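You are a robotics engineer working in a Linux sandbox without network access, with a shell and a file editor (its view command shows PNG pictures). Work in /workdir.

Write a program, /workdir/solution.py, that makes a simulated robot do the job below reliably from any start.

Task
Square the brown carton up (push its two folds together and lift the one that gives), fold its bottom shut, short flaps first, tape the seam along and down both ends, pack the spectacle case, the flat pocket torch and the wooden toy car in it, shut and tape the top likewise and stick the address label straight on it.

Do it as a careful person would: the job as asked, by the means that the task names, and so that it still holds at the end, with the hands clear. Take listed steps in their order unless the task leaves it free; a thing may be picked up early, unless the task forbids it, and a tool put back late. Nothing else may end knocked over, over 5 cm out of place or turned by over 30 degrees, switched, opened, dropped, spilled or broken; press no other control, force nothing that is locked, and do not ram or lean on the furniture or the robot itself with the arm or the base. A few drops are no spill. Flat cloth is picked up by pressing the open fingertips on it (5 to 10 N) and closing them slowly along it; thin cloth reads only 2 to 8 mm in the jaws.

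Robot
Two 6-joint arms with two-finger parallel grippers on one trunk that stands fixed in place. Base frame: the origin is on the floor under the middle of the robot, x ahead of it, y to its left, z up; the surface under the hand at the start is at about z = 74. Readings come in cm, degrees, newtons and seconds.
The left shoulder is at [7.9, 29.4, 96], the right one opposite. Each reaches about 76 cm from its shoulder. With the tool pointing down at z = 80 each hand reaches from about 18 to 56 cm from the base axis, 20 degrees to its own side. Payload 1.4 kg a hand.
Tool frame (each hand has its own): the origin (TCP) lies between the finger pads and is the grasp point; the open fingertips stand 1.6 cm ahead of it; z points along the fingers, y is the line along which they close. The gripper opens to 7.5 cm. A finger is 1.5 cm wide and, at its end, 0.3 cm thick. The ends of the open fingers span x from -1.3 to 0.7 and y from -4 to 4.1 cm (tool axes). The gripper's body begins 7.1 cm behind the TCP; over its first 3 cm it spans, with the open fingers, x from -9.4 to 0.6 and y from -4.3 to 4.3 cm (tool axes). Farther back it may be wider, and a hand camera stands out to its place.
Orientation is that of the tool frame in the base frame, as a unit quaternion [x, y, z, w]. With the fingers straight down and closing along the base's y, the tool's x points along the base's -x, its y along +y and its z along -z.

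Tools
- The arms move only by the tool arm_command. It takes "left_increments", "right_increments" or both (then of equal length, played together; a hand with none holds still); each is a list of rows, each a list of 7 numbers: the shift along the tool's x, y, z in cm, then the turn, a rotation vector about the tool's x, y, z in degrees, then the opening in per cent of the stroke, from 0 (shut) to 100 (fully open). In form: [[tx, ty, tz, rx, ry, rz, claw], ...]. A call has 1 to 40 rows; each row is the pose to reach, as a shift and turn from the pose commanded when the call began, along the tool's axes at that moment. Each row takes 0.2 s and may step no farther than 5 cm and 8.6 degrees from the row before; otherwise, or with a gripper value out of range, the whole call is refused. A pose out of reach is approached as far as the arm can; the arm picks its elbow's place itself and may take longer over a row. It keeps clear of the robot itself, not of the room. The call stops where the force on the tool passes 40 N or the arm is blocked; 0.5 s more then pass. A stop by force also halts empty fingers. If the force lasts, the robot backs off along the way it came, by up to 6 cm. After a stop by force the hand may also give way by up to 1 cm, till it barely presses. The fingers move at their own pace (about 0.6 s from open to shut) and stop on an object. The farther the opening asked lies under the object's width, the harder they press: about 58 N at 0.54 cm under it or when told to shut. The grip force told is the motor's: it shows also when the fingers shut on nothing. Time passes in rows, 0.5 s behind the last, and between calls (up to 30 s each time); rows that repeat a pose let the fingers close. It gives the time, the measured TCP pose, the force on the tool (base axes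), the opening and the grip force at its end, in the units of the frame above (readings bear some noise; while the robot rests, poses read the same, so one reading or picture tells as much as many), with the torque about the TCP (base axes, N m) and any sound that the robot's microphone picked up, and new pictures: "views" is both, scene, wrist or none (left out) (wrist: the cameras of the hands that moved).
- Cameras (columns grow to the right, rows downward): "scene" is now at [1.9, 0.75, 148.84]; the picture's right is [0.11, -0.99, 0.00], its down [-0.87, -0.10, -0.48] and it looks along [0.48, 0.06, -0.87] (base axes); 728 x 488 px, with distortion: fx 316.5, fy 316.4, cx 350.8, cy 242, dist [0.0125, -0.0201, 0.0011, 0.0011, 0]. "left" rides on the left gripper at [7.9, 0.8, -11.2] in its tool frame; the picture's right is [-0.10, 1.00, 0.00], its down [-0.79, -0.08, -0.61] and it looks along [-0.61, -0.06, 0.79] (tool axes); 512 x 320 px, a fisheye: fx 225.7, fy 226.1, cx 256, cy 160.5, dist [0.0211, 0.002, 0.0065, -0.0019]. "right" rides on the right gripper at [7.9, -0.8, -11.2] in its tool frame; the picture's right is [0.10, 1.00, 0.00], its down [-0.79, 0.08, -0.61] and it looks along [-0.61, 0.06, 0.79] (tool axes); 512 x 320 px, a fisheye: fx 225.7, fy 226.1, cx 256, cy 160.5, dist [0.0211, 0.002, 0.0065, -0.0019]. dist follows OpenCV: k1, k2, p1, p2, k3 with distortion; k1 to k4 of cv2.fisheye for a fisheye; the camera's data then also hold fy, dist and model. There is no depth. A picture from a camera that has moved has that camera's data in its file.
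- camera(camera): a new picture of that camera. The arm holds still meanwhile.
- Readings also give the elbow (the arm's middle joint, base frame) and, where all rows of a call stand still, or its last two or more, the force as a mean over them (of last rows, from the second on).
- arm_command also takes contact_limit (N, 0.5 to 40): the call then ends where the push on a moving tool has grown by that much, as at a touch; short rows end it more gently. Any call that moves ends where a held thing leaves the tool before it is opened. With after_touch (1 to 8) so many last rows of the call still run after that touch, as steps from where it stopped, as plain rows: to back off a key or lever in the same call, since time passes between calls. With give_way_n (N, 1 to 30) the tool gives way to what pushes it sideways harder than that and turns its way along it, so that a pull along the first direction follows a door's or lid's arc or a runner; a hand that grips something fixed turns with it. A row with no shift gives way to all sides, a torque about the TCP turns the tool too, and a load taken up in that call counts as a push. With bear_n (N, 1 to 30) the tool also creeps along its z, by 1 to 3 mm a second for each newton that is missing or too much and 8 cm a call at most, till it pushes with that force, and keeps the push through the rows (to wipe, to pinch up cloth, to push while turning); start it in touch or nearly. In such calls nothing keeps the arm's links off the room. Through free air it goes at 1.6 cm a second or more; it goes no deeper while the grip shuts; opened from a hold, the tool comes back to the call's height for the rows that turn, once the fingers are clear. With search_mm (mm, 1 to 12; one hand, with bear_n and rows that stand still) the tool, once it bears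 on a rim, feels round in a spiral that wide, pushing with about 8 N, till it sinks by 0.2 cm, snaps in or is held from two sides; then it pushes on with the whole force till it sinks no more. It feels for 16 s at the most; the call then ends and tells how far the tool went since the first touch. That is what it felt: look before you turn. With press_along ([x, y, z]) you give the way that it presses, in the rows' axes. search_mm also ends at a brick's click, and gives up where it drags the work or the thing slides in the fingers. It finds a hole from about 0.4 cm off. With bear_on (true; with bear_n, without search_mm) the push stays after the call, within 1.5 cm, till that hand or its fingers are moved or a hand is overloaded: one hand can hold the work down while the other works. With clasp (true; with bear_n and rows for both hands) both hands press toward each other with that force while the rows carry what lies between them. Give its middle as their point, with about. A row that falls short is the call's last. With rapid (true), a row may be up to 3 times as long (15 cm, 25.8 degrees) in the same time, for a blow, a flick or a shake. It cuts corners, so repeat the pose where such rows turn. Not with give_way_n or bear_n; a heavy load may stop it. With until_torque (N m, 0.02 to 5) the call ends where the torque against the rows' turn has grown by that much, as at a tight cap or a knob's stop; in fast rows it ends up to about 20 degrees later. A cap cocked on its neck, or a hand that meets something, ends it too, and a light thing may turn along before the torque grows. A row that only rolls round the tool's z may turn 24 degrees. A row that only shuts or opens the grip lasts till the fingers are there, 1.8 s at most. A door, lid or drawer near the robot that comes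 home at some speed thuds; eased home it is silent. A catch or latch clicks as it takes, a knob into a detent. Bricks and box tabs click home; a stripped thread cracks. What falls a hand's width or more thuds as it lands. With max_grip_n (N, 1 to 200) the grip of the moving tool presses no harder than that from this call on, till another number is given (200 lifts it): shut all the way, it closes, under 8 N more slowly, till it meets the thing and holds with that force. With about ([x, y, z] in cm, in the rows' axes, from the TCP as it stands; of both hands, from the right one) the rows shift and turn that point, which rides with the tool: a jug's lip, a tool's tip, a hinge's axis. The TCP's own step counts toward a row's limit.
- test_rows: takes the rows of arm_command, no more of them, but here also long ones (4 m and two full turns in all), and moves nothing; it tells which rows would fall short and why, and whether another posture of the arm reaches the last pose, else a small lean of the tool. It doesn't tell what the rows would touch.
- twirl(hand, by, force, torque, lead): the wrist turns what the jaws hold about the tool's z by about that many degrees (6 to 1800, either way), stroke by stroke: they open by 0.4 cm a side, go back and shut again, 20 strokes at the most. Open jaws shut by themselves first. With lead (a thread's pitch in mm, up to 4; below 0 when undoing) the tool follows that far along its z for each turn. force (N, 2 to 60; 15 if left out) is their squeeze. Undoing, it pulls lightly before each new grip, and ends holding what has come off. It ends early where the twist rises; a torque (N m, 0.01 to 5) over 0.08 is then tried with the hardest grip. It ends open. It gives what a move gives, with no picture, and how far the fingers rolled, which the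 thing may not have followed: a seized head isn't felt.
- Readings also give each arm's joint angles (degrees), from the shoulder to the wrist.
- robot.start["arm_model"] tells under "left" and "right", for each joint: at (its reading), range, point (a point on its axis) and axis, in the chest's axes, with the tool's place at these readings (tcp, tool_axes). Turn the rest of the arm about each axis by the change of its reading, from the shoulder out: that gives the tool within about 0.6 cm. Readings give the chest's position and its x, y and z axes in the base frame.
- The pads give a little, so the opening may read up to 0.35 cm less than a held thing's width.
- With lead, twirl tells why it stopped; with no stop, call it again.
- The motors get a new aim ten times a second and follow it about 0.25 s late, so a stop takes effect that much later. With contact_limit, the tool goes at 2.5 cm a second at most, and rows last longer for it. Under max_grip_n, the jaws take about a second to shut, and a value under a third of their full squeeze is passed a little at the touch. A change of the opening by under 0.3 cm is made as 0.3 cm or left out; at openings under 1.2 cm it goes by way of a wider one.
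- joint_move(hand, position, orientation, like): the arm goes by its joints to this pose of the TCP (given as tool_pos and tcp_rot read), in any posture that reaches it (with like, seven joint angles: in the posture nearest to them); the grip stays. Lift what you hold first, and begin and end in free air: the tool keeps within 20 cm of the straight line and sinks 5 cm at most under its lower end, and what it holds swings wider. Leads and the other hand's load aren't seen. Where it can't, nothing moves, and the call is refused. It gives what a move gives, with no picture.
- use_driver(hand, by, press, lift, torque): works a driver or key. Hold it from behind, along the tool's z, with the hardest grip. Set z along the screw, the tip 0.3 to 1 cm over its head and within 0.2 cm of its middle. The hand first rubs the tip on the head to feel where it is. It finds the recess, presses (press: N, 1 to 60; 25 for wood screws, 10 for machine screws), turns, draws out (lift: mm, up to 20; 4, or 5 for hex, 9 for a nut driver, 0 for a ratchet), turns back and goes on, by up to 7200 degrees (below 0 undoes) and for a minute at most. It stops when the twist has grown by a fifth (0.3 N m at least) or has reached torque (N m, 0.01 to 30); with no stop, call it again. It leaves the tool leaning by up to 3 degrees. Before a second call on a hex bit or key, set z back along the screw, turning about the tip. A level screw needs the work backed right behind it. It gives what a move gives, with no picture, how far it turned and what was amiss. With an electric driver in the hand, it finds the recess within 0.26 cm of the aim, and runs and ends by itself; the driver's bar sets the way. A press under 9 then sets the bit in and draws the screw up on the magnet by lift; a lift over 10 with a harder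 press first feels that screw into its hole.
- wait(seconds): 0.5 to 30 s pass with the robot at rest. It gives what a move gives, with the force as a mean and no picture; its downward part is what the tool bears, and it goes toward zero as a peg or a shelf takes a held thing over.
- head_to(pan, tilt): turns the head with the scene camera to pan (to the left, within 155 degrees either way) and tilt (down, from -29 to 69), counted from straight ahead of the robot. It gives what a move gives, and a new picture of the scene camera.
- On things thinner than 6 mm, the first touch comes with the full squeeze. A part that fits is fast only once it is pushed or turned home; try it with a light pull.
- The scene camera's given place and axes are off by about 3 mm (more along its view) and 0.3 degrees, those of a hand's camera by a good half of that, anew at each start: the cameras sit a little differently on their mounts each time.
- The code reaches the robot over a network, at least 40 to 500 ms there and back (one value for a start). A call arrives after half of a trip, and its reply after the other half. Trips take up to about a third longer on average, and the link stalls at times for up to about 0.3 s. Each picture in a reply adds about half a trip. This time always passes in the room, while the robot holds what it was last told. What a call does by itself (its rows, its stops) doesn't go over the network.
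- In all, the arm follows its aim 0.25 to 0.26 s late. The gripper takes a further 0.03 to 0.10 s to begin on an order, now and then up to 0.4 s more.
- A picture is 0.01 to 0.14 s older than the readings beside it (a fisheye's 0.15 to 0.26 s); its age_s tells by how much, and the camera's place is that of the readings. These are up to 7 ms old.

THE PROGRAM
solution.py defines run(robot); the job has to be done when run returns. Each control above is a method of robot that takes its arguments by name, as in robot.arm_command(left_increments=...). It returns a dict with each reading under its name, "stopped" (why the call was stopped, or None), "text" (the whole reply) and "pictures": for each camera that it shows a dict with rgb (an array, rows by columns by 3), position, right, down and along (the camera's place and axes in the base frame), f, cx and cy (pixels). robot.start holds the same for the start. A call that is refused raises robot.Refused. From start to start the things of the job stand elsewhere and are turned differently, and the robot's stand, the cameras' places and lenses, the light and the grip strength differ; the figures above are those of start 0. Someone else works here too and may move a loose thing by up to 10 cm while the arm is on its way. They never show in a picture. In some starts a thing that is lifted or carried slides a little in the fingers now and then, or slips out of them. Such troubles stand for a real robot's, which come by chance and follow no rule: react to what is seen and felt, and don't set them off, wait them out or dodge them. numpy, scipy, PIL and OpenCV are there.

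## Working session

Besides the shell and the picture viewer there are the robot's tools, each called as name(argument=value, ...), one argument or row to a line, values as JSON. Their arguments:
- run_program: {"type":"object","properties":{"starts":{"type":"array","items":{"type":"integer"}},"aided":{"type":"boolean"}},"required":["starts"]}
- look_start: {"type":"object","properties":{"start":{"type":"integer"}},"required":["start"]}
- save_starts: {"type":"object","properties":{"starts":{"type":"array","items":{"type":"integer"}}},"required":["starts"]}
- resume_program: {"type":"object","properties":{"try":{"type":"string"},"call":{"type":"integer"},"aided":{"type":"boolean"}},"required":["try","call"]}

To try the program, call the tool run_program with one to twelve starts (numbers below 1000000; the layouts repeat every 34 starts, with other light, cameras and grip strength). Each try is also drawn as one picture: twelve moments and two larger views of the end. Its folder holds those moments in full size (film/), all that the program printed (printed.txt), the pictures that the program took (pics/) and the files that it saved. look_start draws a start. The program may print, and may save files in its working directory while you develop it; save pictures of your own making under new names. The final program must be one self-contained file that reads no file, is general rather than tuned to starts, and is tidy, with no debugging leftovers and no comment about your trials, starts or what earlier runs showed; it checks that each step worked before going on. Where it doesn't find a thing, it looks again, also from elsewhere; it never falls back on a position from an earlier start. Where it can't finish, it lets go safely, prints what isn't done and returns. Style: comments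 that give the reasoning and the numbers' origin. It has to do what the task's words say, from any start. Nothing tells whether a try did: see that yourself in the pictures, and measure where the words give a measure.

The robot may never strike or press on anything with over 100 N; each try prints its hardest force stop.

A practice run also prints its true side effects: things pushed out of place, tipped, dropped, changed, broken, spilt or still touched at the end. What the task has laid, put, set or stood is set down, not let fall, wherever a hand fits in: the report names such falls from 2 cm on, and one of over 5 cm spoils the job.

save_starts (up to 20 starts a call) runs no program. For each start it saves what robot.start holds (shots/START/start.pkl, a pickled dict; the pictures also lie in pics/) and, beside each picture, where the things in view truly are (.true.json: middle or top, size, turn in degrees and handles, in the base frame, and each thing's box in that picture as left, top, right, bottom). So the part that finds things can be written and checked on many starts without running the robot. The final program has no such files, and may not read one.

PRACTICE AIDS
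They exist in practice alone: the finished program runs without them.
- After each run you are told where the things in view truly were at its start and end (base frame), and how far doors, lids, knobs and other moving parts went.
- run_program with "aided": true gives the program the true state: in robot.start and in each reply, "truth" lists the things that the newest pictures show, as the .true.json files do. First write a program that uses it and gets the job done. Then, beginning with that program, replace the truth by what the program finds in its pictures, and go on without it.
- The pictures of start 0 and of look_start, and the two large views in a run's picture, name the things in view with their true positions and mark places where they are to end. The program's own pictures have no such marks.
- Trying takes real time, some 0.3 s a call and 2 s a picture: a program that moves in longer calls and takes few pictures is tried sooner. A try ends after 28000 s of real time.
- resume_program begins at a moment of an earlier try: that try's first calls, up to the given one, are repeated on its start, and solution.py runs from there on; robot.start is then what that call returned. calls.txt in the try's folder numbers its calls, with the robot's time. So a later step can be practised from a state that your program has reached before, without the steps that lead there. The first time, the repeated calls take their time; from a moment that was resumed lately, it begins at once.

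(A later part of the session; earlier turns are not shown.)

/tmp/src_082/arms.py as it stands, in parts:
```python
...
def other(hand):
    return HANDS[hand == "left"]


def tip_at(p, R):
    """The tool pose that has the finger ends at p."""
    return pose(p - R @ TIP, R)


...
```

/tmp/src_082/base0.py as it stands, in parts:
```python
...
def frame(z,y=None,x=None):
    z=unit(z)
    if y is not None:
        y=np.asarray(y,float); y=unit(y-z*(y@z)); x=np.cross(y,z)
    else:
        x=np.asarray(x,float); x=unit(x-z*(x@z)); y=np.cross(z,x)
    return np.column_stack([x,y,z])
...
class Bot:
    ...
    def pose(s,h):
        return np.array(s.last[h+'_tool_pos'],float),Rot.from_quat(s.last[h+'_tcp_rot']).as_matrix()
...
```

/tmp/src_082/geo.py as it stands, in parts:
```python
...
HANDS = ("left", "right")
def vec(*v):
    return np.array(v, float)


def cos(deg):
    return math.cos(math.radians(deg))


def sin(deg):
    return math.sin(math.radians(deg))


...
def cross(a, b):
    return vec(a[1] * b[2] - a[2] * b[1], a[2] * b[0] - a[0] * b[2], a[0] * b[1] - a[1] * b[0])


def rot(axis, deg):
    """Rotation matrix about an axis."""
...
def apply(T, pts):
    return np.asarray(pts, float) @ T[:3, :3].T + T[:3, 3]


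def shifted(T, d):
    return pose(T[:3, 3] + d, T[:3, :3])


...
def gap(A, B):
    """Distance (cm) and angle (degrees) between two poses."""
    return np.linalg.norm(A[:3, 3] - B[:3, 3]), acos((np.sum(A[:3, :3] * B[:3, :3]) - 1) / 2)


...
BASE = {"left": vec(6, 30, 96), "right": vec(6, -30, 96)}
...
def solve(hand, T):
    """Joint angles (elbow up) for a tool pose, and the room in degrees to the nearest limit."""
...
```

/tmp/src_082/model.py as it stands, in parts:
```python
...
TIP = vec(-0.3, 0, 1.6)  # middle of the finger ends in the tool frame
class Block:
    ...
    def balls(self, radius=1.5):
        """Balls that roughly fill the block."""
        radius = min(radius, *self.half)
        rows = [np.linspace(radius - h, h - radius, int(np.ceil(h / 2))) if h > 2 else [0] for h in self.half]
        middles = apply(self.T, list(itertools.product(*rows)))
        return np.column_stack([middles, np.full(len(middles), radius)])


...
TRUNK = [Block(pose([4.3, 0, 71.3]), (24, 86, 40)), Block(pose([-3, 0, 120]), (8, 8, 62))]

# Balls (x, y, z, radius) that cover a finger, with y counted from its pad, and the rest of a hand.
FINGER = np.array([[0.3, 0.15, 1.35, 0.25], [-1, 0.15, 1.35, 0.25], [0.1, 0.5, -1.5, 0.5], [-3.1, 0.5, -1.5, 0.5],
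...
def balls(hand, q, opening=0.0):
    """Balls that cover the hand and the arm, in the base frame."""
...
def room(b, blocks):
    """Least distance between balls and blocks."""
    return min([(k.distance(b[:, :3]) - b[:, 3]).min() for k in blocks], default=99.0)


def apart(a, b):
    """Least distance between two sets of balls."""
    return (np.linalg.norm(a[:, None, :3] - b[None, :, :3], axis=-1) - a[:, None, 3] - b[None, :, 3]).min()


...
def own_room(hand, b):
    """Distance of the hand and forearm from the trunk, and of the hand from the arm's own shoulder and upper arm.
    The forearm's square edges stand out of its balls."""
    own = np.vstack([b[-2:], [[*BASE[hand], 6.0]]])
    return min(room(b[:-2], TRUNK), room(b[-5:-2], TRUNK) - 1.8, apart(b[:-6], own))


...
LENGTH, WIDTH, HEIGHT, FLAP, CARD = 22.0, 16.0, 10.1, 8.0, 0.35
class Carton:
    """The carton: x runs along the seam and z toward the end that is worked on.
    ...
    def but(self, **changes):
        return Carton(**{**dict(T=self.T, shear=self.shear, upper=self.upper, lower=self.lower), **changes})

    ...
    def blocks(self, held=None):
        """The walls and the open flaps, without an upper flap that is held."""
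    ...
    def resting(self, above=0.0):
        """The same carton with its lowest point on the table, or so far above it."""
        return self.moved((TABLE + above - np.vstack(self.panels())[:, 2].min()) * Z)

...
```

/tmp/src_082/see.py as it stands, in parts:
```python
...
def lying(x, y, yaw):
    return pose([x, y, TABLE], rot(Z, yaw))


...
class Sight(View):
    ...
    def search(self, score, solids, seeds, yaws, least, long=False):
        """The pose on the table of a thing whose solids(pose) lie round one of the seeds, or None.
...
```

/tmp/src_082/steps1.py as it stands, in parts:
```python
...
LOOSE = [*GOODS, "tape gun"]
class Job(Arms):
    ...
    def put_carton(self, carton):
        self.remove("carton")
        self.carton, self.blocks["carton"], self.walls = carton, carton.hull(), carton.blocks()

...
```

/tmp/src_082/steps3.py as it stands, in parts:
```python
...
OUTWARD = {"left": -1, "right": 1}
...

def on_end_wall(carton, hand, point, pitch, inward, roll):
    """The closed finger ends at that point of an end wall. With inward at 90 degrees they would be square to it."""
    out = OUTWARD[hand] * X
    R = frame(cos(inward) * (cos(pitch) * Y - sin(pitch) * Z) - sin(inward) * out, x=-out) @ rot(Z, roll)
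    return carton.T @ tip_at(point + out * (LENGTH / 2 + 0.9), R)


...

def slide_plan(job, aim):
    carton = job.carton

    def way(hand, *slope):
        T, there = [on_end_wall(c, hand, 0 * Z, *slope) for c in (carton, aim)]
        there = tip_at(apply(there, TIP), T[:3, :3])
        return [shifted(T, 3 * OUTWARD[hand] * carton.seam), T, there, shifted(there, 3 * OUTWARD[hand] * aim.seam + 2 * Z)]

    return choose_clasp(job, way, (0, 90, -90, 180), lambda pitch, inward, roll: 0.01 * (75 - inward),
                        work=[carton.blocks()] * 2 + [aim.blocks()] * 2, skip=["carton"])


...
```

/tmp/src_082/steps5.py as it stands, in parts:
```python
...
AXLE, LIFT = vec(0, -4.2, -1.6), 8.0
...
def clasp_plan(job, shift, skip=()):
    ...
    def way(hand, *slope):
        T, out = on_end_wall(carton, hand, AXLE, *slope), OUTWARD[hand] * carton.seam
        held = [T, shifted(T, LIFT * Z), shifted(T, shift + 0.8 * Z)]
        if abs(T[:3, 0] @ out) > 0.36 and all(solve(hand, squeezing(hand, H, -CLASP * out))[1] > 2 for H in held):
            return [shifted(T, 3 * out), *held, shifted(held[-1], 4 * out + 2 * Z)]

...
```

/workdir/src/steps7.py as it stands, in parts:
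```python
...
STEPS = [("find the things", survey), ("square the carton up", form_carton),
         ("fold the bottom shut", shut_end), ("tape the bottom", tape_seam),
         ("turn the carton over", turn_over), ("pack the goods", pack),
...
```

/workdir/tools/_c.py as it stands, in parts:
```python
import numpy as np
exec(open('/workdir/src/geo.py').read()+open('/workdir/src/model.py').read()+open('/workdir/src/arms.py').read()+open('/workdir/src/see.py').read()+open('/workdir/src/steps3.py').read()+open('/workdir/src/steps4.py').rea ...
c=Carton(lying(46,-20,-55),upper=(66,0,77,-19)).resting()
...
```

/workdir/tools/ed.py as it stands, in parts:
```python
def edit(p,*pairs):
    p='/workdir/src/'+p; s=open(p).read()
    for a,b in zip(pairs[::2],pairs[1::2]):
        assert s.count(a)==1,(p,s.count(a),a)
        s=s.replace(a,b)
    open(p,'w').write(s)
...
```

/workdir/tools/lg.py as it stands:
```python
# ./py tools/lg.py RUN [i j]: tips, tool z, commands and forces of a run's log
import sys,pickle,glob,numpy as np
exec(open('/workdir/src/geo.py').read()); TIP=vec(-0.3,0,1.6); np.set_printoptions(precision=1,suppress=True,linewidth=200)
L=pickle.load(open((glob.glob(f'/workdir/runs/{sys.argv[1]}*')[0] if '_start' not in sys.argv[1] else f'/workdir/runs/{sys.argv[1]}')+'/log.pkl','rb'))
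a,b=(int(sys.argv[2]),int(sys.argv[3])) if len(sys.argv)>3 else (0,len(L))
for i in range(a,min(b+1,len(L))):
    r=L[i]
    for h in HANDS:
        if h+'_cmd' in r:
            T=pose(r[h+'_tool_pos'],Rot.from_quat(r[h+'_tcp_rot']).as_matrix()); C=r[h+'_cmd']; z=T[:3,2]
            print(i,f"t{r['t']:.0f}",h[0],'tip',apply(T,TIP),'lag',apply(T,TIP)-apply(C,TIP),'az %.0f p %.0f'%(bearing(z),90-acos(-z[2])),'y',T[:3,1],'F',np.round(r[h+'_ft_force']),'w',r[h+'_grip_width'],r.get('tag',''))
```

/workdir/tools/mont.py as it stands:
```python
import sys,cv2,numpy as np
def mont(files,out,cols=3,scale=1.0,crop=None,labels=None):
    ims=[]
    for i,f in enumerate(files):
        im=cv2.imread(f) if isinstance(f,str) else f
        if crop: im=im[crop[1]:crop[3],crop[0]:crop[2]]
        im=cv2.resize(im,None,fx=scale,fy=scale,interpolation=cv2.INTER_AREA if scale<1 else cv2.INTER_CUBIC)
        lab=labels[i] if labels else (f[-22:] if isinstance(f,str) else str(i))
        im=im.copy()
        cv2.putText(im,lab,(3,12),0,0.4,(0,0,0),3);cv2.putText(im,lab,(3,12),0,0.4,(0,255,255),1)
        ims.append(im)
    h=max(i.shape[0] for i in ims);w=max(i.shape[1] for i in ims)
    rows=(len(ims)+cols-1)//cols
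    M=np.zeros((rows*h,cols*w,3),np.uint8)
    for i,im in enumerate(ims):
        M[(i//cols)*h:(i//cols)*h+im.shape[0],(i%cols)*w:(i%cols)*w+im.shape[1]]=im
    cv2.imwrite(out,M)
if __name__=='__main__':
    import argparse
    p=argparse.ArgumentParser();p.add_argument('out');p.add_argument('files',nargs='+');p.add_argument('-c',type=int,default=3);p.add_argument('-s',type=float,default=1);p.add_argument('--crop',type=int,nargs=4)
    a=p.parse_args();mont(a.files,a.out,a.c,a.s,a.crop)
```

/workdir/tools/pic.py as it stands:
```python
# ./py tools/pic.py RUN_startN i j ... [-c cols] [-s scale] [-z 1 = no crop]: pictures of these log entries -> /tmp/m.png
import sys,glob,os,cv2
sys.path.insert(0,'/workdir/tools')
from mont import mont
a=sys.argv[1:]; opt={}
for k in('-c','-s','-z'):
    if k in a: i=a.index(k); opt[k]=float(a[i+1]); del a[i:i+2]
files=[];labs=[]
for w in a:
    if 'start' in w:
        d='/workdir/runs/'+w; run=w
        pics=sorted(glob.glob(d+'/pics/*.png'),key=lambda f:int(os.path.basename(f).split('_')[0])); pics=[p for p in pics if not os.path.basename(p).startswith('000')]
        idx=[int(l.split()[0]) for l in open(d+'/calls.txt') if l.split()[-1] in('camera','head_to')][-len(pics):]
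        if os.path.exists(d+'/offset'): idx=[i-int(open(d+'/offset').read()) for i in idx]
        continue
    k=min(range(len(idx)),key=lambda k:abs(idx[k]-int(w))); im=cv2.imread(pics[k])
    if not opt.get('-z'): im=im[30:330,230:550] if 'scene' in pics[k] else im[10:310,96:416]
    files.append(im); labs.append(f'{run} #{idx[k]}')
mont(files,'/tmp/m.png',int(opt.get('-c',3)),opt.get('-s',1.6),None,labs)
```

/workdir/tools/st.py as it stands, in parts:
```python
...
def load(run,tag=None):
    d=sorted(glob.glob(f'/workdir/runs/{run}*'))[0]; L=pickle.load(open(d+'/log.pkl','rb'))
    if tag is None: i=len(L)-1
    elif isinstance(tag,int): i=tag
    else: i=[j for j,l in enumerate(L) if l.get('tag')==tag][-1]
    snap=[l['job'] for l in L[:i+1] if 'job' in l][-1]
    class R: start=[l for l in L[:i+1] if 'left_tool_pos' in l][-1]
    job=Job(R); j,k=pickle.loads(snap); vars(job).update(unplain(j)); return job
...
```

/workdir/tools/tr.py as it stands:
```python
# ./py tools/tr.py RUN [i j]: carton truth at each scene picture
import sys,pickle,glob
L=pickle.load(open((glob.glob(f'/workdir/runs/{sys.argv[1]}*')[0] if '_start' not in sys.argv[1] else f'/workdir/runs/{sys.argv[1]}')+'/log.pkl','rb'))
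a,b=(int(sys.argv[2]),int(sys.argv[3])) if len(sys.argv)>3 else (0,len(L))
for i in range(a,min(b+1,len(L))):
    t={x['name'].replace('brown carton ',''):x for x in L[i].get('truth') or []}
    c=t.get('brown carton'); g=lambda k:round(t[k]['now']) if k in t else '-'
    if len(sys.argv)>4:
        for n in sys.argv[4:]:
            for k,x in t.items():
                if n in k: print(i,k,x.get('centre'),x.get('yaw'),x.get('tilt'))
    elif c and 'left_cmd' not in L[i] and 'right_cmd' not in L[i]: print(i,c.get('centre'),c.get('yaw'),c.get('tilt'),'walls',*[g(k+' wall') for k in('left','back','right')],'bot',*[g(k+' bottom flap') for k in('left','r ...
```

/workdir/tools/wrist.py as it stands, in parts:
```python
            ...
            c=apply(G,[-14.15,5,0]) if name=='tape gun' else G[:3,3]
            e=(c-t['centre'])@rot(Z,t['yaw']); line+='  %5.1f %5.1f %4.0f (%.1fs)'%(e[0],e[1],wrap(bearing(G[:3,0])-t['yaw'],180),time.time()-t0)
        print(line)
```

```bash
cd /workdir && cat > /tmp/a.py <<'E'
exec(open('/workdir/tools/st.py').read())
for d in sorted(sum([glob.glob(f'/workdir/runs/{r}_start*') for r in ('080','081','082')],[])):
    if not os.path.exists(d+'/log.pkl'): continue
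    L=pickle.load(open(d+'/log.pkl','rb'))
    for i,(a,b) in enumerate(zip(L,L[1:])):
        for h in HANDS:
            if h+'_cmd' in a and h+'_cmd' in b and np.allclose(a[h+'_cmd'],b[h+'_cmd']) and abs(a[h+'_grip_width']-b[h+'_grip_width'])<0.15 and not ('left_cmd' in a and 'right_cmd' in a):
                at=lambda l:pose(l[h+"_tool_pos"], Rot.from_quat(l[h+"_tcp_rot"]).as_matrix())
                g=gap(at(a),a[h+'_cmd']); g2=gap(at(b),a[h+'_cmd'])
                if (g[0]>1.1 or g[1]>5) and a['t']-L[i-1]['t']>1.7: print(os.path.basename(d)[:3],d.split('start')[1],i,h[0],'%.1f %.0f -> %.1f %.0f'%(*g,*g2),vec(*a[h+'_ft_force']).round(),at(a)[:3,3].round(),'w',a[h+'_grip_width'],(re.search(r'out of reach[^|\n]*?\((.{0,60})',a['text']) or '  ')[1])
E
./py /tmp/a.py
```

```text
080 15 240 l 12.4 14 -> 0.2 1 [1. 0. 0.] [10. 51. 92.] w 3.48  Traceback (most recent call last):
  File "/tmp/a.py", line 10, in <module>
    if (g[0]>1.1 or g[1]>5) and a['t']-L[i-1]['t']>1.7: print(os.path.basename(d)[:3],d.split('start')[1],i,h[0],'%.1f %.0f -> %.1f %.0f'%(*g,*g2),vec(*a[h+'_ft_force']).round(),at(a)[:3,3].round(),'w',a[h+'_grip_width'],(re.search(r'out of reach[^|\n]*?\((.{0,60})',a['text']) or '  ')[1])
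                                       ~~~~~~^^^^^
KeyError: 't'
```

```bash
cd /workdir && sed -i "s/a\['t'\]-L\[i-1\]\['t'\]>1.7/a['t']-[l for l in L[:i] if 't' in l][-1]['t']>1.7/" /tmp/a.py && ./py /tmp/a.py
```

```text
080 15 240 l 12.4 14 -> 0.2 1 [1. 0. 0.] [10. 51. 92.] w 3.48  
080 19 58 l 2.6 3 -> 0.1 0 [ 0. -0. -1.] [  9.  54. 101.] w 0.0  
080 19 60 r 1.3 3 -> 0.2 1 [ 1. -2.  1.] [ 10. -54. 105.] w 0.0  
080 19 88 l 2.9 3 -> 0.1 1 [-0. -1. -1.] [  9.  54. 101.] w 0.0  
080 19 90 r 1.2 3 -> 0.2 1 [ 0. -2. -0.] [ 10. -54. 105.] w 0.0  
080 19 118 l 3.0 3 -> 0.1 1 [-0. -0. -0.] [ 10.  54. 101.] w 0.0  
080 19 120 r 1.6 4 -> 0.1 1 [ 0. -2.  1.] [ 10. -54. 105.] w 0.0  
080 19 173 l 3.0 3 -> 0.1 1 [0. 1. 0.] [  9.  55. 101.] w 0.0  
080 19 175 r 1.4 4 -> 0.3 1 [-1. -2.  2.] [ 10. -54. 105.] w 0.0  
080 19 203 l 3.0 3 -> 0.1 1 [ 0.  1. -2.] [  9.  54. 101.] w 0.0  
080 19 205 r 1.4 4 -> 0.3 1 [ 1. -2.  1.] [ 10. -54. 105.] w 0.0  
080 19 232 l 2.1 2 -> 0.0 1 [ 0.  1. -0.] [  9.  54. 102.] w 0.0  
080 19 234 r 1.2 3 -> 0.2 1 [-0. -2.  1.] [ 10. -54. 105.] w 0.0  
080 19 289 l 3.8 0 -> 0.2 0 [ 0. -0.  0.] [ 11.  54. 100.] w 0.0  
081 43 30 r 2.0 0 -> 0.2 0 [ 0. -1.  1.] [ 10. -54. 102.] w 0.0  
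081 43 103 r 1.6 4 -> 0.2 1 [ 0. -0. -1.] [ 10. -54. 102.] w 0.0  
081 56 1169 l 1.3 1 -> 0.3 0 [ 1.  1. -0.] [ 10.  54. 105.] w 5.54  
081 56 1367 l 2.1 1 -> 0.6 1 [ 0.  3. -0.] [ 27. -29.  88.] w 0.0  
081 56 1381 l 1.2 2 -> 0.2 1 [0. 0. 0.] [ 10.  54. 105.] w 0.0  
081 59 578 l 1.7 4 -> 0.3 1 [-0.  1.  1.] [ 27. -22.  93.] w 5.46  
081 59 748 l 1.2 1 -> 0.1 1 [ 1.  1. -1.] [  9.  54. 103.] w 0.0  
082 66 334 l 1.2 3 -> 1.2 3 [-2.  5.  2.] [ 30. -31.  91.] w 7.5 row 1: the arm would meet the other arm; short by 1.3 cm and
082 66 337 l 1.8 1 -> 0.3 0 [-0.  2.  0.] [  8.  54. 103.] w 7.5  
082 67 68 l 71.5 91 -> 0.2 1 [-4.  1. -2.] [51.  0. 81.] w 0.0  
082 68 275 r 2.1 4 -> 0.1 0 [ 1. -1.  2.] [  9. -53. 102.] w 7.5  
082 68 294 r 5.6 16 -> 10.2 55 [ -7. -11.  33.] [ 61. -22.  85.] w 7.5  
082 74 72 l 1.5 1 -> 0.4 0 [-1.  2.  2.] [ 32. -28.  84.] w 7.46  
082 74 305 r 1.6 3 -> 0.2 1 [-0. -0.  0.] [  9. -53. 105.] w 7.46  
082 77 110 l 1.9 0 -> 0.3 0 [0. 1. 1.] [  9.  54. 102.] w 3.46  
082 77 163 l 1.9 3 -> 0.9 3 [2. 7. 3.] [ 46. -14. 103.] w 5.42  
082 77 202 l 5.1 6 -> 0.2 1 [ 0. -1. -1.] [ 13.  55. 100.] w 5.47  
082 80 1100 r 1.5 3 -> 0.4 1 [ 1. -2.  1.] [  9. -54. 105.] w 7.47  
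082 90 82 l 1.8 1 -> 0.2 0 [0. 2. 1.] [ 10.  54. 102.] w 0.0  
082 90 144 r 1.6 3 -> 0.1 0 [1. 0. 1.] [ 41. -27. 104.] w 7.5  
082 90 675 r 1.5 4 -> 0.3 0 [-3.  3.  0.] [ 43. -69.  80.] w 7.5  
082 90 726 r 1.5 2 -> 0.2 1 [-3.  3.  1.] [ 46. -69.  82.] w 7.48  
082 90 746 r 1.3 2 -> 0.2 0 [-2.  4.  1.] [ 45. -69.  82.] w 7.5  
082 90 763 r 1.1 2 -> 0.2 1 [-3.  5. -0.] [ 46. -70.  82.] w 7.48  
082 90 780 r 1.4 3 -> 0.2 1 [ 0. -2. -1.] [ 45. -71.  82.] w 7.5  
082 90 847 r 1.6 3 -> 0.2 1 [-2.  4. -0.] [ 45. -68.  82.] w 7.48  
082 90 864 r 1.6 2 -> 0.2 1 [-1.  1.  1.] [ 45. -68.  82.] w 7.5  
082 90 882 r 1.4 3 -> 0.3 1 [-3.  4.  1.] [ 48. -69.  82.] w 7.48  
```

```bash
cd /workdir && ./py tools/lg.py 082_start90 546 566 | cut -c1-150; sed -n '/== hold_short_flaps #5/,/#632/p' runs/082_start90/printed.txt | cut -c1-150 | grep -v '^#' | head -40; ./py tools/pic.py 082_start90 558 570 600 628 -c 4 -s 1.2
```

```text
546 t1175 r tip [ 44.4 -27.9  95.1] lag [ 0.  -0.1 -0.3] az -45 p 53 y [-0.8 -0.5 -0.2] F [-1. -1. -2.] w 0.0 
547 t1178 l tip [ 42.3 -14.7  89.2] lag [-0.1 -0.2  1.5] az -58 p -4 y [0.4 0.3 0.9] F [1. 0. 6.] w 0.25 
548 t1179 l tip [ 42.1 -14.9  88.9] lag [-0.1 -0.2  1.6] az -58 p -5 y [0.3 0.3 0.9] F [ 1. -1.  3.] w 0.25 
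549 t1179 l tip [ 41.9 -14.9  88.5] lag [-0.1 -0.2  1.7] az -58 p -5 y [0.3 0.3 0.9] F [ 1. -0.  6.] w 0.25 
550 t1180 l tip [ 41.7 -15.   88.2] lag [-0.2 -0.2  1.8] az -58 p -5 y [0.2 0.2 0.9] F [ 1. -1.  5.] w 0.25 
551 t1181 l tip [ 41.7 -15.1  87.7] lag [-0.1 -0.3  1.8] az -58 p -5 y [0.2 0.2 1. ] F [0. 1. 6.] w 0.25 
552 t1182 l tip [ 41.6 -15.2  87.6] lag [-0.1 -0.3  2.1] az -58 p -5 y [0.1 0.2 1. ] F [-2.  6.  9.] w 0.25 
554 t1188 r tip [ 50.3 -25.7  91.6] lag [ 0.  -0.3  0.1] az -61 p 64 y [ 0.9  0.5 -0. ] F [-3. -1. -1.] w 0.0 
555 t1189 r tip [ 50.3 -25.5  88.8] lag [-0.  -0.4  0.2] az -60 p 65 y [ 0.9  0.5 -0. ] F [ 0.  0. -0.] w 0.0 
556 t1190 r tip [ 50.3 -25.5  88.5] lag [-0.  -0.4  0.1] az -60 p 65 y [ 0.9  0.5 -0. ] F [-0. -0.  1.] w 0.0 
557 t1190 r tip [ 50.3 -25.5  88.1] lag [-0.  -0.3  0.1] az -60 p 65 y [ 0.9  0.5 -0. ] F [0. 0. 0.] w 0.0 
558 t1191 r tip [ 50.3 -25.4  87.7] lag [-0.  -0.3  0.1] az -60 p 65 y [ 0.9  0.5 -0. ] F [-0.  0.  1.] w 0.0 
559 t1192 r tip [ 50.4 -25.5  87.4] lag [ 0.1 -0.3  0.1] az -60 p 65 y [0.9 0.5 0. ] F [0. 0. 2.] w 0.0 
560 t1193 r tip [ 50.3 -25.5  87.1] lag [ 0.  -0.3  0.1] az -60 p 65 y [ 0.9  0.5 -0. ] F [2. 0. 0.] w 0.0 
561 t1194 r tip [ 50.3 -25.4  86.7] lag [ 0.  -0.3  0.1] az -60 p 65 y [ 0.9  0.5 -0. ] F [-1. -0.  1.] w 0.0 
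562 t1195 r tip [ 50.3 -25.5  86.4] lag [-0.  -0.3  0.2] az -60 p 65 y [ 0.9  0.5 -0. ] F [ 0. -0.  2.] w 0.0 
563 t1196 r tip [ 50.3 -25.5  86.2] lag [-0.  -0.3  0.4] az -60 p 65 y [ 0.9  0.5 -0. ] F [1. 1. 8.] w 0.0 
564 t1196 l tip [ 41.8 -15.2  88.5] lag [ 0.  -0.4  2.5] az -58 p -5 y [0.1 0.2 1. ] F [-1. -0. -2.] w 1.55 
564 t1196 r tip [ 50.6 -25.6  86.5] lag [ 0.3 -0.4  0.9] az -59 p 65 y [0.9 0.5 0. ] F [ 1. -0.  3.] w 0.0 
565 t1197 l tip [ 41.8 -15.3  88.5] lag [ 2.9 -4.6 -1. ] az -58 p -5 y [0.1 0.2 1. ] F [ 1. -1. -1.] w 1.55 
566 t1198 l tip [ 41.8 -15.3  88.5] lag [ 2.9 -4.6 -1. ] az -58 p -5 y [0.1 0.2 1. ] F [ 1. -0. -1.] w 1.55 
== hold_short_flaps #544 t1170 cpu98
   seen [ 45.9 -23.5  79.4] -57 90 moved [ 0.9 -0.4] err [ 1.4 -0.8  0.1] 0 true shear [87.6] tilt 90
Trouble: a move was stopped in row 2 (right hand): the force on the tool passed its limit at 40 N (the readings are from after the stop); the commande
   at #564  ['shut_end:2297', 'shut_far_flap:2271', 'finish_long_flap:2192']
  !! margin 565 left -11.8 [ -54.   50.   44. -100.   -4.   79.] back_off
  !! margin 566 left -11.8 [ -54.   50.   44. -100.   -4.   79.] back_off
  !! margin 567 left -11.8 [ -54.   50.   44. -100.   -4.   79.] back_off
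  !! margin 568 left -11.8 [ -54.   50.   44. -100.   -4.   79.] back_off
   seen [51.1 -5.2 79.4] -102 90 moved [ 5.2 18.4] err [ 0.6 -0.   0.1] 2 true shear [] tilt 90
== take_stock #573 t1217 cpu103
   seen [51.5 -5.4 79.4] -104 90 moved [ 0.4 -0.2] err [ 0.9 -0.5  0.1] 0 true shear [87.6] tilt 90
   clasp 0.4 lacking 4.2 nearer 0.0 give 0.13
   clasp 0.4 lacking -4.7 nearer 0.6 give 0.13
   seen [ 46.9 -22.8  79.4] -65 90 moved [1.9 0.3] err [ 1.  -0.6  0.1] 0 true shear [87.6] tilt 90
   seen [ 46.9 -22.8  79.4] -65 90 moved [-0.   0.1] err [ 1.  -0.5  0.1] 0 true shear [87.6] tilt 90
   clasp 1.5 lacking -3.3 nearer 0.0 give 0.19
   seen [ 46.  -23.7  79.4] -52 90 moved [ 1.  -0.6] err [ 1.1 -0.5  0.1] 1 true shear [87.6] tilt 90
== slide_to #590 t1261 cpu104
== slide_to #591 t1268 cpu104
   seen [ 45.8 -23.6  79.4] -52 90 moved [-0.2  0.1] err [ 0.9 -0.4  0.1] 1 true shear [87.6] tilt 90
   seen [ 46.6 -22.9  79.4] -52 90 moved [0.7 0.7] err [ 1.  -0.4  0.1] 0 true shear [87.6] tilt 90
   seen [ 49.5 -22.   79.4] -53 90 moved [4.5 1.2] err [ 1.2 -0.5  0.1] 1 true shear [89.4] tilt 88
   seen [ 50.6 -20.9  79.4] -47 90 moved [1.1 1. ] err [ 1.1 -0.5  0.1] 0 true shear [89.5] tilt 90
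== finish_long_flap #622 t1328 cpu106
== shut_end #623 t1335 cpu106
   seen [ 50.5 -20.8  79.4] -48 90 moved [-0.1  0.2] err [ 1.1 -0.4  0.1] -1 true shear [89.5] tilt 90
   clasp 3.2 lacking 3.0 nearer 0.0 give 0.30
   clasp 3.2 lacking -0.8 nearer 0.7 give 0.30
   seen [ 41.3 -20.   79.4] -50 90 moved [ 0.8 -0.5] err [ 1.1 -0.5  0.1] 0 true shear [89.5] tilt 90
== slide_to #632 t1358 cpu107
```

View /tmp/m.png

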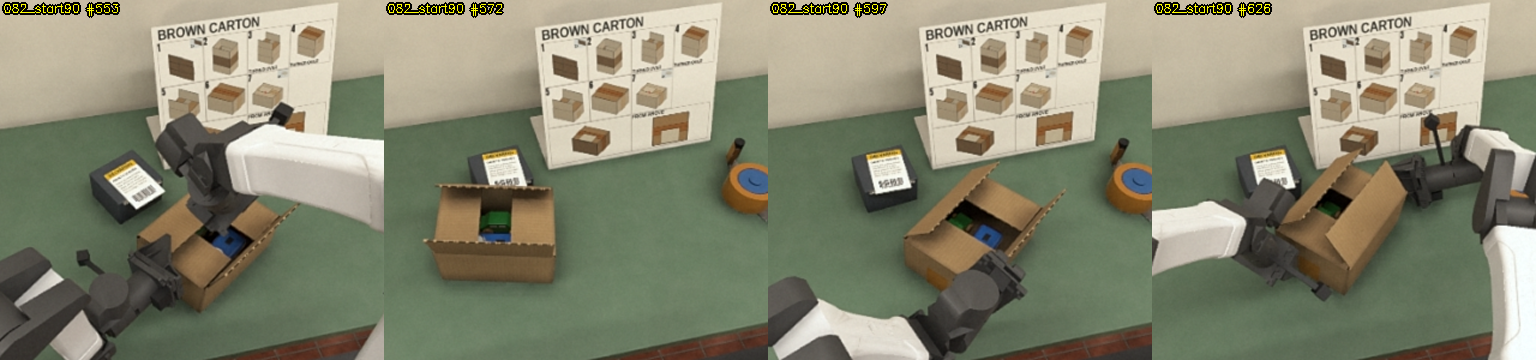

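```bash
cd /workdir && sed -n '/== slide_to #632/,/#707/p' runs/082_start90/printed.txt | cut -c1-140 | head -34; ./py tools/tr.py 082_start90 636 672 carton | awk '{k=$4$5$7; if(k!=p)print; p=k}' | head -20; ./py tools/lg.py 082_start90 640 656 | cut -c1-120
```

```text
== slide_to #632 t1358 cpu107
   seen [ 41.3 -20.   79.4] -50 90 moved [-0. -0.] err [ 1.  -0.4  0.1] 0 true shear [89.5] tilt 90
   seen [ 39.5 -21.5  79.4] -45 90 moved [-1.8 -1.4] err [ 1.  -0.5  0.1] 0 true shear [89.5] tilt 90
   dark 223 309 jut 76 89
   seen [ 36.2 -23.3  79.4] -44 90 moved [-3.2 -1.8] err [ 1.1 -1.1 -3.5] -1 true shear [89.5] tilt 101
   seen [ 35.9 -22.2  79.4] -40 90 moved [-0.3  1.1] err [ 0.8 -0.5  0.1] 0 true shear [89.5] tilt 90
   seen [ 35.5 -22.8  79.4] -39 90 moved [-0.7  0.5] err [ 0.8 -0.5  0.2] 0 true shear [89.5] tilt 90
   dark 0 0 jut 74 95
   seen [ 34.  -24.8  79.4] -34 90 moved [-1.6 -2. ] err [ 0.9 -0.4  0.1] 0 true shear [89.5] tilt 90
  plan -10.6 press the long flaps (55,) l own@1=-2.6
   taping: found no way to press the long flaps
   seen [ 33.9 -24.8  79.4] -34 90 moved [-0.1  0.1] err [ 0.8 -0.3  0.1] 0 true shear [89.5] tilt 90
== slide_to #674 t1424 cpu109
  plan -11.0 press the long flaps (55,) l own@1=-2.7
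   taping: found no way to press the long flaps
  !! margin 682 right -3.8 [-56.  71. -76.  92.  17. 105.] tape_once
  !! margin 683 left -5.0 [ 82.  -1. -12.  93.  -0.   0.] tape_once
#683 t1438 l [  9.   53.7 107.3] e [-0.1  0.1 -2.1] 0 F [ 0. -1. -1.] w 2.23  left hand out of reach, approached as far as the arm can: row 
   seen [ 34.  -24.8  79.4] -34 90 moved [ 0.1 -0. ] err [ 0.9 -0.4  0.1] 0 true shear [89.5] tilt 90
== slide_to #691 t1448 cpu110
  plan -10.7 press the long flaps (55,) l own@1=-2.6
   taping: found no way to press the long flaps
  !! margin 698 right -3.7 [-56.  71. -76.  92.  18. 105.] tape_once
  !! margin 699 left -5.3 [ 82.  -1. -12.  93.   0.  -0.] tape_once
#699 t1461 l [  9.4  53.6 107.1] e [ 0.1  0.2 -2.2] 0 F [ 0. -2. -1.] w 2.23  left hand out of reach, approached as far as the arm can: row 
   seen [ 33.9 -24.8  79.4] -34 90 moved [-0.1  0. ] err [ 0.8 -0.3  0.1] 0 true shear [89.5] tilt 90
== slide_to #707 t1473 cpu111
636 brown carton [46.5, -14.3, 79.3] -50.0 90
636 carton leaflet [79.8, -41.3, 87.3] -89.0 0
637 brown carton [46.5, -14.3, 79.3] -50.0 90
637 carton leaflet [79.8, -41.3, 87.3] -89.0 0
638 brown carton [46.5, -14.3, 79.3] -50.0 90
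638 carton leaflet [79.8, -41.3, 87.3] -89.0 0
639 brown carton [46.5, -14.3, 79.3] -50.0 90
639 carton leaflet [79.8, -41.3, 87.3] -89.0 0
640 brown carton [46.5, -14.3, 79.3] -50.0 90
640 carton leaflet [79.8, -41.3, 87.3] -89.0 0
641 brown carton [46.5, -14.4, 79.3] -50.0 90
641 carton leaflet [79.8, -41.3, 87.3] -89.0 0
642 brown carton [46.5, -14.4, 79.3] -50.0 90
642 carton leaflet [79.8, -41.3, 87.3] -89.0 0
643 brown carton [46.5, -14.4, 79.3] -50.0 90
643 carton leaflet [79.8, -41.3, 87.3] -89.0 0
644 brown carton [46.5, -14.4, 79.3] -50.0 90
644 carton leaflet [79.8, -41.3, 87.3] -89.0 0
645 brown carton [45.0, -14.8, 79.3] -45.0 90
645 carton leaflet [79.8, -41.3, 87.3] -89.0 0
640 t1369 r tip [ 43.9 -68.6  79.2] lag [-1.1 -0.  -1.3] az 21 p 72 y [ 0.3 -0.9 -0. ] F [-0.  2. -5.] w 2.18 
641 t1373 l tip [ 36.8 -14.5  91.7] lag [-0.   0.1 -0.6] az -51 p 36 y [ 0.8  0.6 -0. ] F [-0. -0.  1.] w 7.48 
643 t1374 l tip [ 36.8 -14.6  92. ] lag [-0.1  0.1 -0.9] az -51 p 35 y [0.8 0.6 0. ] F [1. 0. 0.] w 7.48 
644 t1375 l tip [ 36.8 -14.8  92.4] lag [-0.1 -0.  -0.8] az -51 p 35 y [0.8 0.6 0. ] F [ 0.  1. -2.] w 7.48 
645 t1379 l tip [ 36.8 -14.1  84.1] lag [ 3.  -4.   4.3] az -49 p 35 y [ 0.8  0.7 -0. ] F [ 4. -2. 13.] w 7.5 
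646 t1381 l tip [ 37.5 -13.5  84.3] lag [ 3.3 -2.8  3.9] az -47 p 36 y [0.8 0.6 0.1] F [ 2.  0. 18.] w 3.99 
649 t1383 l tip [ 37.5 -13.5  84.3] lag [ 3.3 -2.8  3.9] az -47 p 36 y [0.8 0.6 0.1] F [ 4.  1. 19.] w 3.97 
650 t1386 l tip [ 36.6 -13.9  90.6] lag [-0.2  0.7 -1.7] az -50 p 37 y [0.8 0.6 0. ] F [-0.  0. -4.] w 3.44 
653 t1389 l tip [ 32.2 -17.6  91.8] lag [ 0.2  0.  -0.5] az -44 p 55 y [0.7 0.7 0. ] F [-0.  0. -0.] w 7.43 
655 t1392 l tip [ 31.9 -17.5  92. ] lag [ 0.2  0.1 -0.8] az -44 p 55 y [0.7 0.7 0. ] F [ 0. -0. -0.] w 7.43 
656 t1392 l tip [ 31.8 -17.6  92.4] lag [ 0.   0.1 -0.7] az -44 p 55 y [0.7 0.7 0. ] F [-0.  1. -0.] w 7.43 
```

```bash
cd /workdir && cat tools/ed.py && cat > /tmp/e.py <<'E'
exec(open('/workdir/tools/ed.py').read())
edit('steps3.py','''def on_end_wall(carton, hand, point, pitch, inward, roll):
    """The closed finger ends at that point of an end wall. With inward at 90 degrees they would be square to it."""
    out = OUTWARD[hand] * X
    R = frame(cos(inward) * (cos(pitch) * Y - sin(pitch) * Z) - sin(inward) * out, x=-out) @ rot(Z, roll)
    return carton.T @ tip_at(point + out * (LENGTH / 2 + 0.9), R)
''','''def on_wall(carton, out, point, pitch, inward, roll):
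    """The closed finger ends at that point of the wall that faces out. With inward at 90 degrees they would be square to it."""
    along = np.abs(cross(Z, out))
    R = frame(cos(inward) * (cos(pitch) * along - sin(pitch) * Z) - sin(inward) * out, x=-out) @ rot(Z, roll)
    return carton.T @ tip_at(point + out * (vec(LENGTH, WIDTH, 0) / 2 + 0.9), R)
''','''def slide_plan(job, aim):
    carton = job.carton

    def way(hand, *slope):
        T, there = [on_end_wall(c, hand, 0 * Z, *slope) for c in (carton, aim)]
        there = tip_at(apply(there, TIP), T[:3, :3])
        return [shifted(T, 3 * OUTWARD[hand] * carton.seam), T, there, shifted(there, 3 * OUTWARD[hand] * aim.seam + 2 * Z)]
''','''def slide_plan(job, aim, right=X):
    """The right hand is at the wall that faces that way, and the left one opposite."""
    carton = job.carton

    def way(hand, *slope):
        out = OUTWARD[hand] * right
        T, there = [on_wall(c, out, 0 * Z, *slope) for c in (carton, aim)]
        there = tip_at(apply(there, TIP), T[:3, :3])
        return [shifted(T, 3 * carton.T[:3, :3] @ out), T, there, shifted(there, 3 * aim.T[:3, :3] @ out + 2 * Z)]
''')
edit('steps5.py','on_end_wall(carton, hand, AXLE, *slope)','on_wall(carton, OUTWARD[hand] * X, AXLE, *slope)')
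E
./py /tmp/e.py && ./build e40 >/dev/null && cat > /tmp/a.py <<'E'
exec(open('/workdir/tools/st.py').read())
job=load('082_start64','shut_end'); print(job.bench[:3,3],{n:T[:2,3] for n,T in job.places.items()})
job.blocks={n:b for n,b in job.blocks.items() if n not in LOOSE+['label']}
for name,base in (('top open',Carton(np.eye(4),90,(0,0,0,0),None)),('bottom shut',Carton(np.eye(4),90,None,(0,0,0,0)))):
  print(name)
  for yaw in (-100,-75,-40,-25):
    for x in (34,42,52):
        row=[]
        for y in (-34,-24,-14,-5):
            job.put_carton(base.but(T=lying(x,y,yaw)).resting()); aim=base.but(T=lying(45,-22,-55)).resting()
            row.append('%5.1f %5.1f'%tuple(max(-9,slide_plan(job,aim,r).score) for r in (X,-Y)))
        print(yaw,x,' | '.join(row))
E
time ./py /tmp/a.py
```

```text
def edit(p,*pairs):
    p='/workdir/src/'+p; s=open(p).read()
    for a,b in zip(pairs[::2],pairs[1::2]):
        assert s.count(a)==1,(p,s.count(a),a)
        s=s.replace(a,b)
    open(p,'w').write(s)
def swap(p,first,after,new):
    """replace from the line starting with first up to the one starting with after"""
    p='/workdir/src/'+p; s=open(p).read(); i=s.index(first); j=s.index(after,i+1) if after else len(s)
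    open(p,'w').write(s[:i]+new+s[j:])
[ 46. -23.  74.] {'leaflet': array([ 76.2, -31.2]), 'label': array([57. ,  8.3]), 'tape gun': array([ 56.8, -72.4])}
top open
-100 34   1.7  -9.0 |   1.9  -9.0 |   1.7  -9.0 |   1.7  -9.0
-100 42   1.7  -9.0 |   1.9  -9.0 |   1.9  -9.0 |   1.9  -9.0
-100 52   1.0  -9.0 |   1.9  -9.0 |   1.9  -9.0 |   1.9  -9.0
-75 34   1.6  -9.0 |   1.7  -9.0 |   1.3  -9.0 |   1.7  -9.0
-75 42   1.6  -9.0 |   1.7  -3.0 |   1.7  -1.8 |   1.7  -3.0
-75 52   0.7  -9.0 |   1.6  -9.0 |   1.7  -9.0 |   1.7  -3.0
-40 34  -9.0   0.9 |  -9.0  -3.0 |  -9.0  -4.3 |  -9.0  -4.3
-40 42  -9.0   1.6 |   0.8   1.6 |   0.8   1.6 |   0.0   1.6
-40 52  -9.0  -3.4 |  -9.0   0.7 |  -3.9   1.6 |   0.0   1.6
-25 34  -9.0   1.8 |  -9.0   1.8 |  -9.0   1.5 |  -9.0  -0.0
-25 42  -9.0   1.8 |  -9.0   1.8 |  -9.0   1.8 |  -9.0   1.8
-25 52  -9.0  -0.7 |  -9.0   1.7 |  -9.0   1.8 |  -9.0   1.8
bottom shut
-100 34   1.2  -9.0 |   1.8  -9.0 |   1.9  -9.0 |   1.9  -9.0
-100 42   1.1  -9.0 |   1.9  -9.0 |   1.9  -9.0 |   1.9  -9.0
-100 52   1.0  -9.0 |   1.9  -9.0 |   1.9  -9.0 |   1.9  -9.0
-75 34   1.6  -0.7 |   1.7   0.8 |   1.7   0.8 |   1.7  -1.2
-75 42   1.3  -9.0 |   1.7  -0.4 |   1.7   0.8 |   1.7   0.2
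-75 52   0.7  -9.0 |   1.6  -9.0 |   1.7  -4.1 |   1.7  -3.0
-40 34  -8.3   1.7 |  -3.4   1.0 |  -3.4   1.4 |  -7.2   1.7
-40 42  -9.0   1.8 |  -3.4   1.8 |  -3.4   1.8 |  -6.7   1.7
-40 52  -9.0  -2.9 |  -9.0   1.7 |  -3.9   1.8 |  -6.3   1.7
-25 34  -9.0   1.8 |  -9.0   2.0 |  -9.0   1.9 |  -9.0   1.6
-25 42  -9.0   1.9 |  -9.0   2.0 |  -9.0   1.9 |  -9.0   1.8
-25 52  -9.0   0.2 |  -9.0   1.9 |  -9.0   1.9 |  -9.0   1.8
real	0m30.347s
user	0m30.206s
sys	0m0.072s
```

```bash
cd /workdir && cat > /tmp/e.py <<'E'
exec(open('/workdir/tools/ed.py').read())
edit('model.py','''    """Distance of the hand and forearm from the trunk, and of the hand from the arm's own shoulder and upper arm.
    The forearm's square edges stand out of its balls."""
    own = np.vstack([b[-2:], [[*BASE[hand], 6.0]]])
    return min(room(b[:-2], TRUNK), room(b[-5:-2], TRUNK) - 1.8, apart(b[:-6], own))
''','''    """Distance of the hand and forearm from the trunk and the other shoulder, and of the hand from the arm's own shoulder
    and upper arm. The forearm's square edges stand out of its balls."""
    own = np.vstack([b[-2:], [[*BASE[hand], 6.0]]])
    return min(room(b[:-2], TRUNK), room(b[-5:-2], TRUNK) - 1.8, apart(b[:-6], own), apart(b[:-2], SHOULDER[other(hand)]))
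''','''# Balls (x, y, z, radius) that cover a finger''','''# Balls round a shoulder and the upper arm that stands on it.
SHOULDER = {hand: np.array([[*(BASE[hand] + up * Z), 7.0] for up in (0, 7)]) for hand in HANDS}

# Balls (x, y, z, radius) that cover a finger''')
E
./py /tmp/e.py && ./build e40 >/dev/null && cat > /tmp/a.py <<'E'
exec(open('/workdir/tools/st.py').read())
import glob
# how near to the other shoulder did arms really come?
for d in sorted(sum([glob.glob(f'/workdir/runs/{r}_start*') for r in ('081','082')],[])):
    L=pickle.load(open(d+'/log.pkl','rb')); out=[]
    for i,l in enumerate(L):
        for h in HANDS:
            if h+'_cmd' in l:
                T=pose(l[h+"_tool_pos"], Rot.from_quat(l[h+"_tcp_rot"]).as_matrix()); b=balls(h,solve(h,T)[0],0); a=apart(b[:-2],SHOULDER[other(h)])
                if a<2.5: out.append('%d%s %.1f%s'%(i,h[0],a,'!'*('other arm' in l['text'])+'L'*('leant' in l['text'])))
    if out: print(os.path.basename(d),*out[:12])
E
time ./py /tmp/a.py; grep -h "plan.*stand the" runs/082_start66/printed.txt; sed -n '/== lay_over/,/Trouble/p' runs/082_start66/printed.txt | cut -c1-200 | head -20
```

```text
081_start55 300l 0.1
081_start56 317l -1.2
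081_start57 334l 2.4
081_start58 291l -0.1
081_start59 350l -1.5
081_start60 314l 1.3
081_start61 285l -1.6
081_start62 303l 0.3
081_start63 287l -1.6
082_start64 288l -0.2
082_start65 462l -1.3
082_start66 327l -1.8 332l -1.9 334l -2.0!L 335l -2.0!L 336l -2.0!L 341l -2.2 346l -2.4L 348l -2.6!L
082_start67 386l -3.3! 388l 0.5 389l 0.4
082_start75 317l 2.3
082_start90 360l -1.8
  plan -0.1 stand the carton up (35, 2, -70, 6.2) l reach@0=0.8
  plan -2.1 stand the carton up (35, 1, -70, 6.2) l reach@0=-0.3
  plan -19.3 stand the carton up (5, 7, -75, 6.2) l reach@0=-4.7
== lay_over #326 t684 cpu38
   seen [ 43.4 -19.7  82.3] -46 90 moved [-0.  0.] err [-0.2 -0.1  0. ] 0 true shear [89.7] tilt 180
   seen [ 42.6 -20.8  82.3] -40 90 moved [-0.8 -1.1] err [-0.4 -0.7 -0.2] 6 true shear [89.7] tilt 178
  plan -0.1 stand the carton up (35, 2, -70, 6.2) l reach@0=0.8
#334 t703 l [ 30.4 -30.6  90.8] e [-0.5  1.1  0.3] 3 F [-2.  5.  2.] w 7.5  left hand out of reach, approached as far as the arm can: row 1 (row 1: the arm would meet the other arm; short by 1.3 cm an
#335 t704 l [ 30.4 -30.6  90.8] e [-0.5  1.1  0.3] 3 F [-1.  5.  2.] w 7.5  left hand out of reach, approached as far as the arm can: row 1 (row 1: the arm would meet the other arm; short by 1.3 cm an
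#336 t705 l [ 30.4 -30.6  90.8] e [-0.5  1.   0.3] 3 F [-0.  4.  2.] w 7.5  left hand out of reach, approached as far as the arm can: row 1 (row 1: the arm would meet the other arm; short by 1.2 cm an
Trouble: the left arm does not get through
real	0m4.058s
user	0m4.083s
sys	0m0.111s
```

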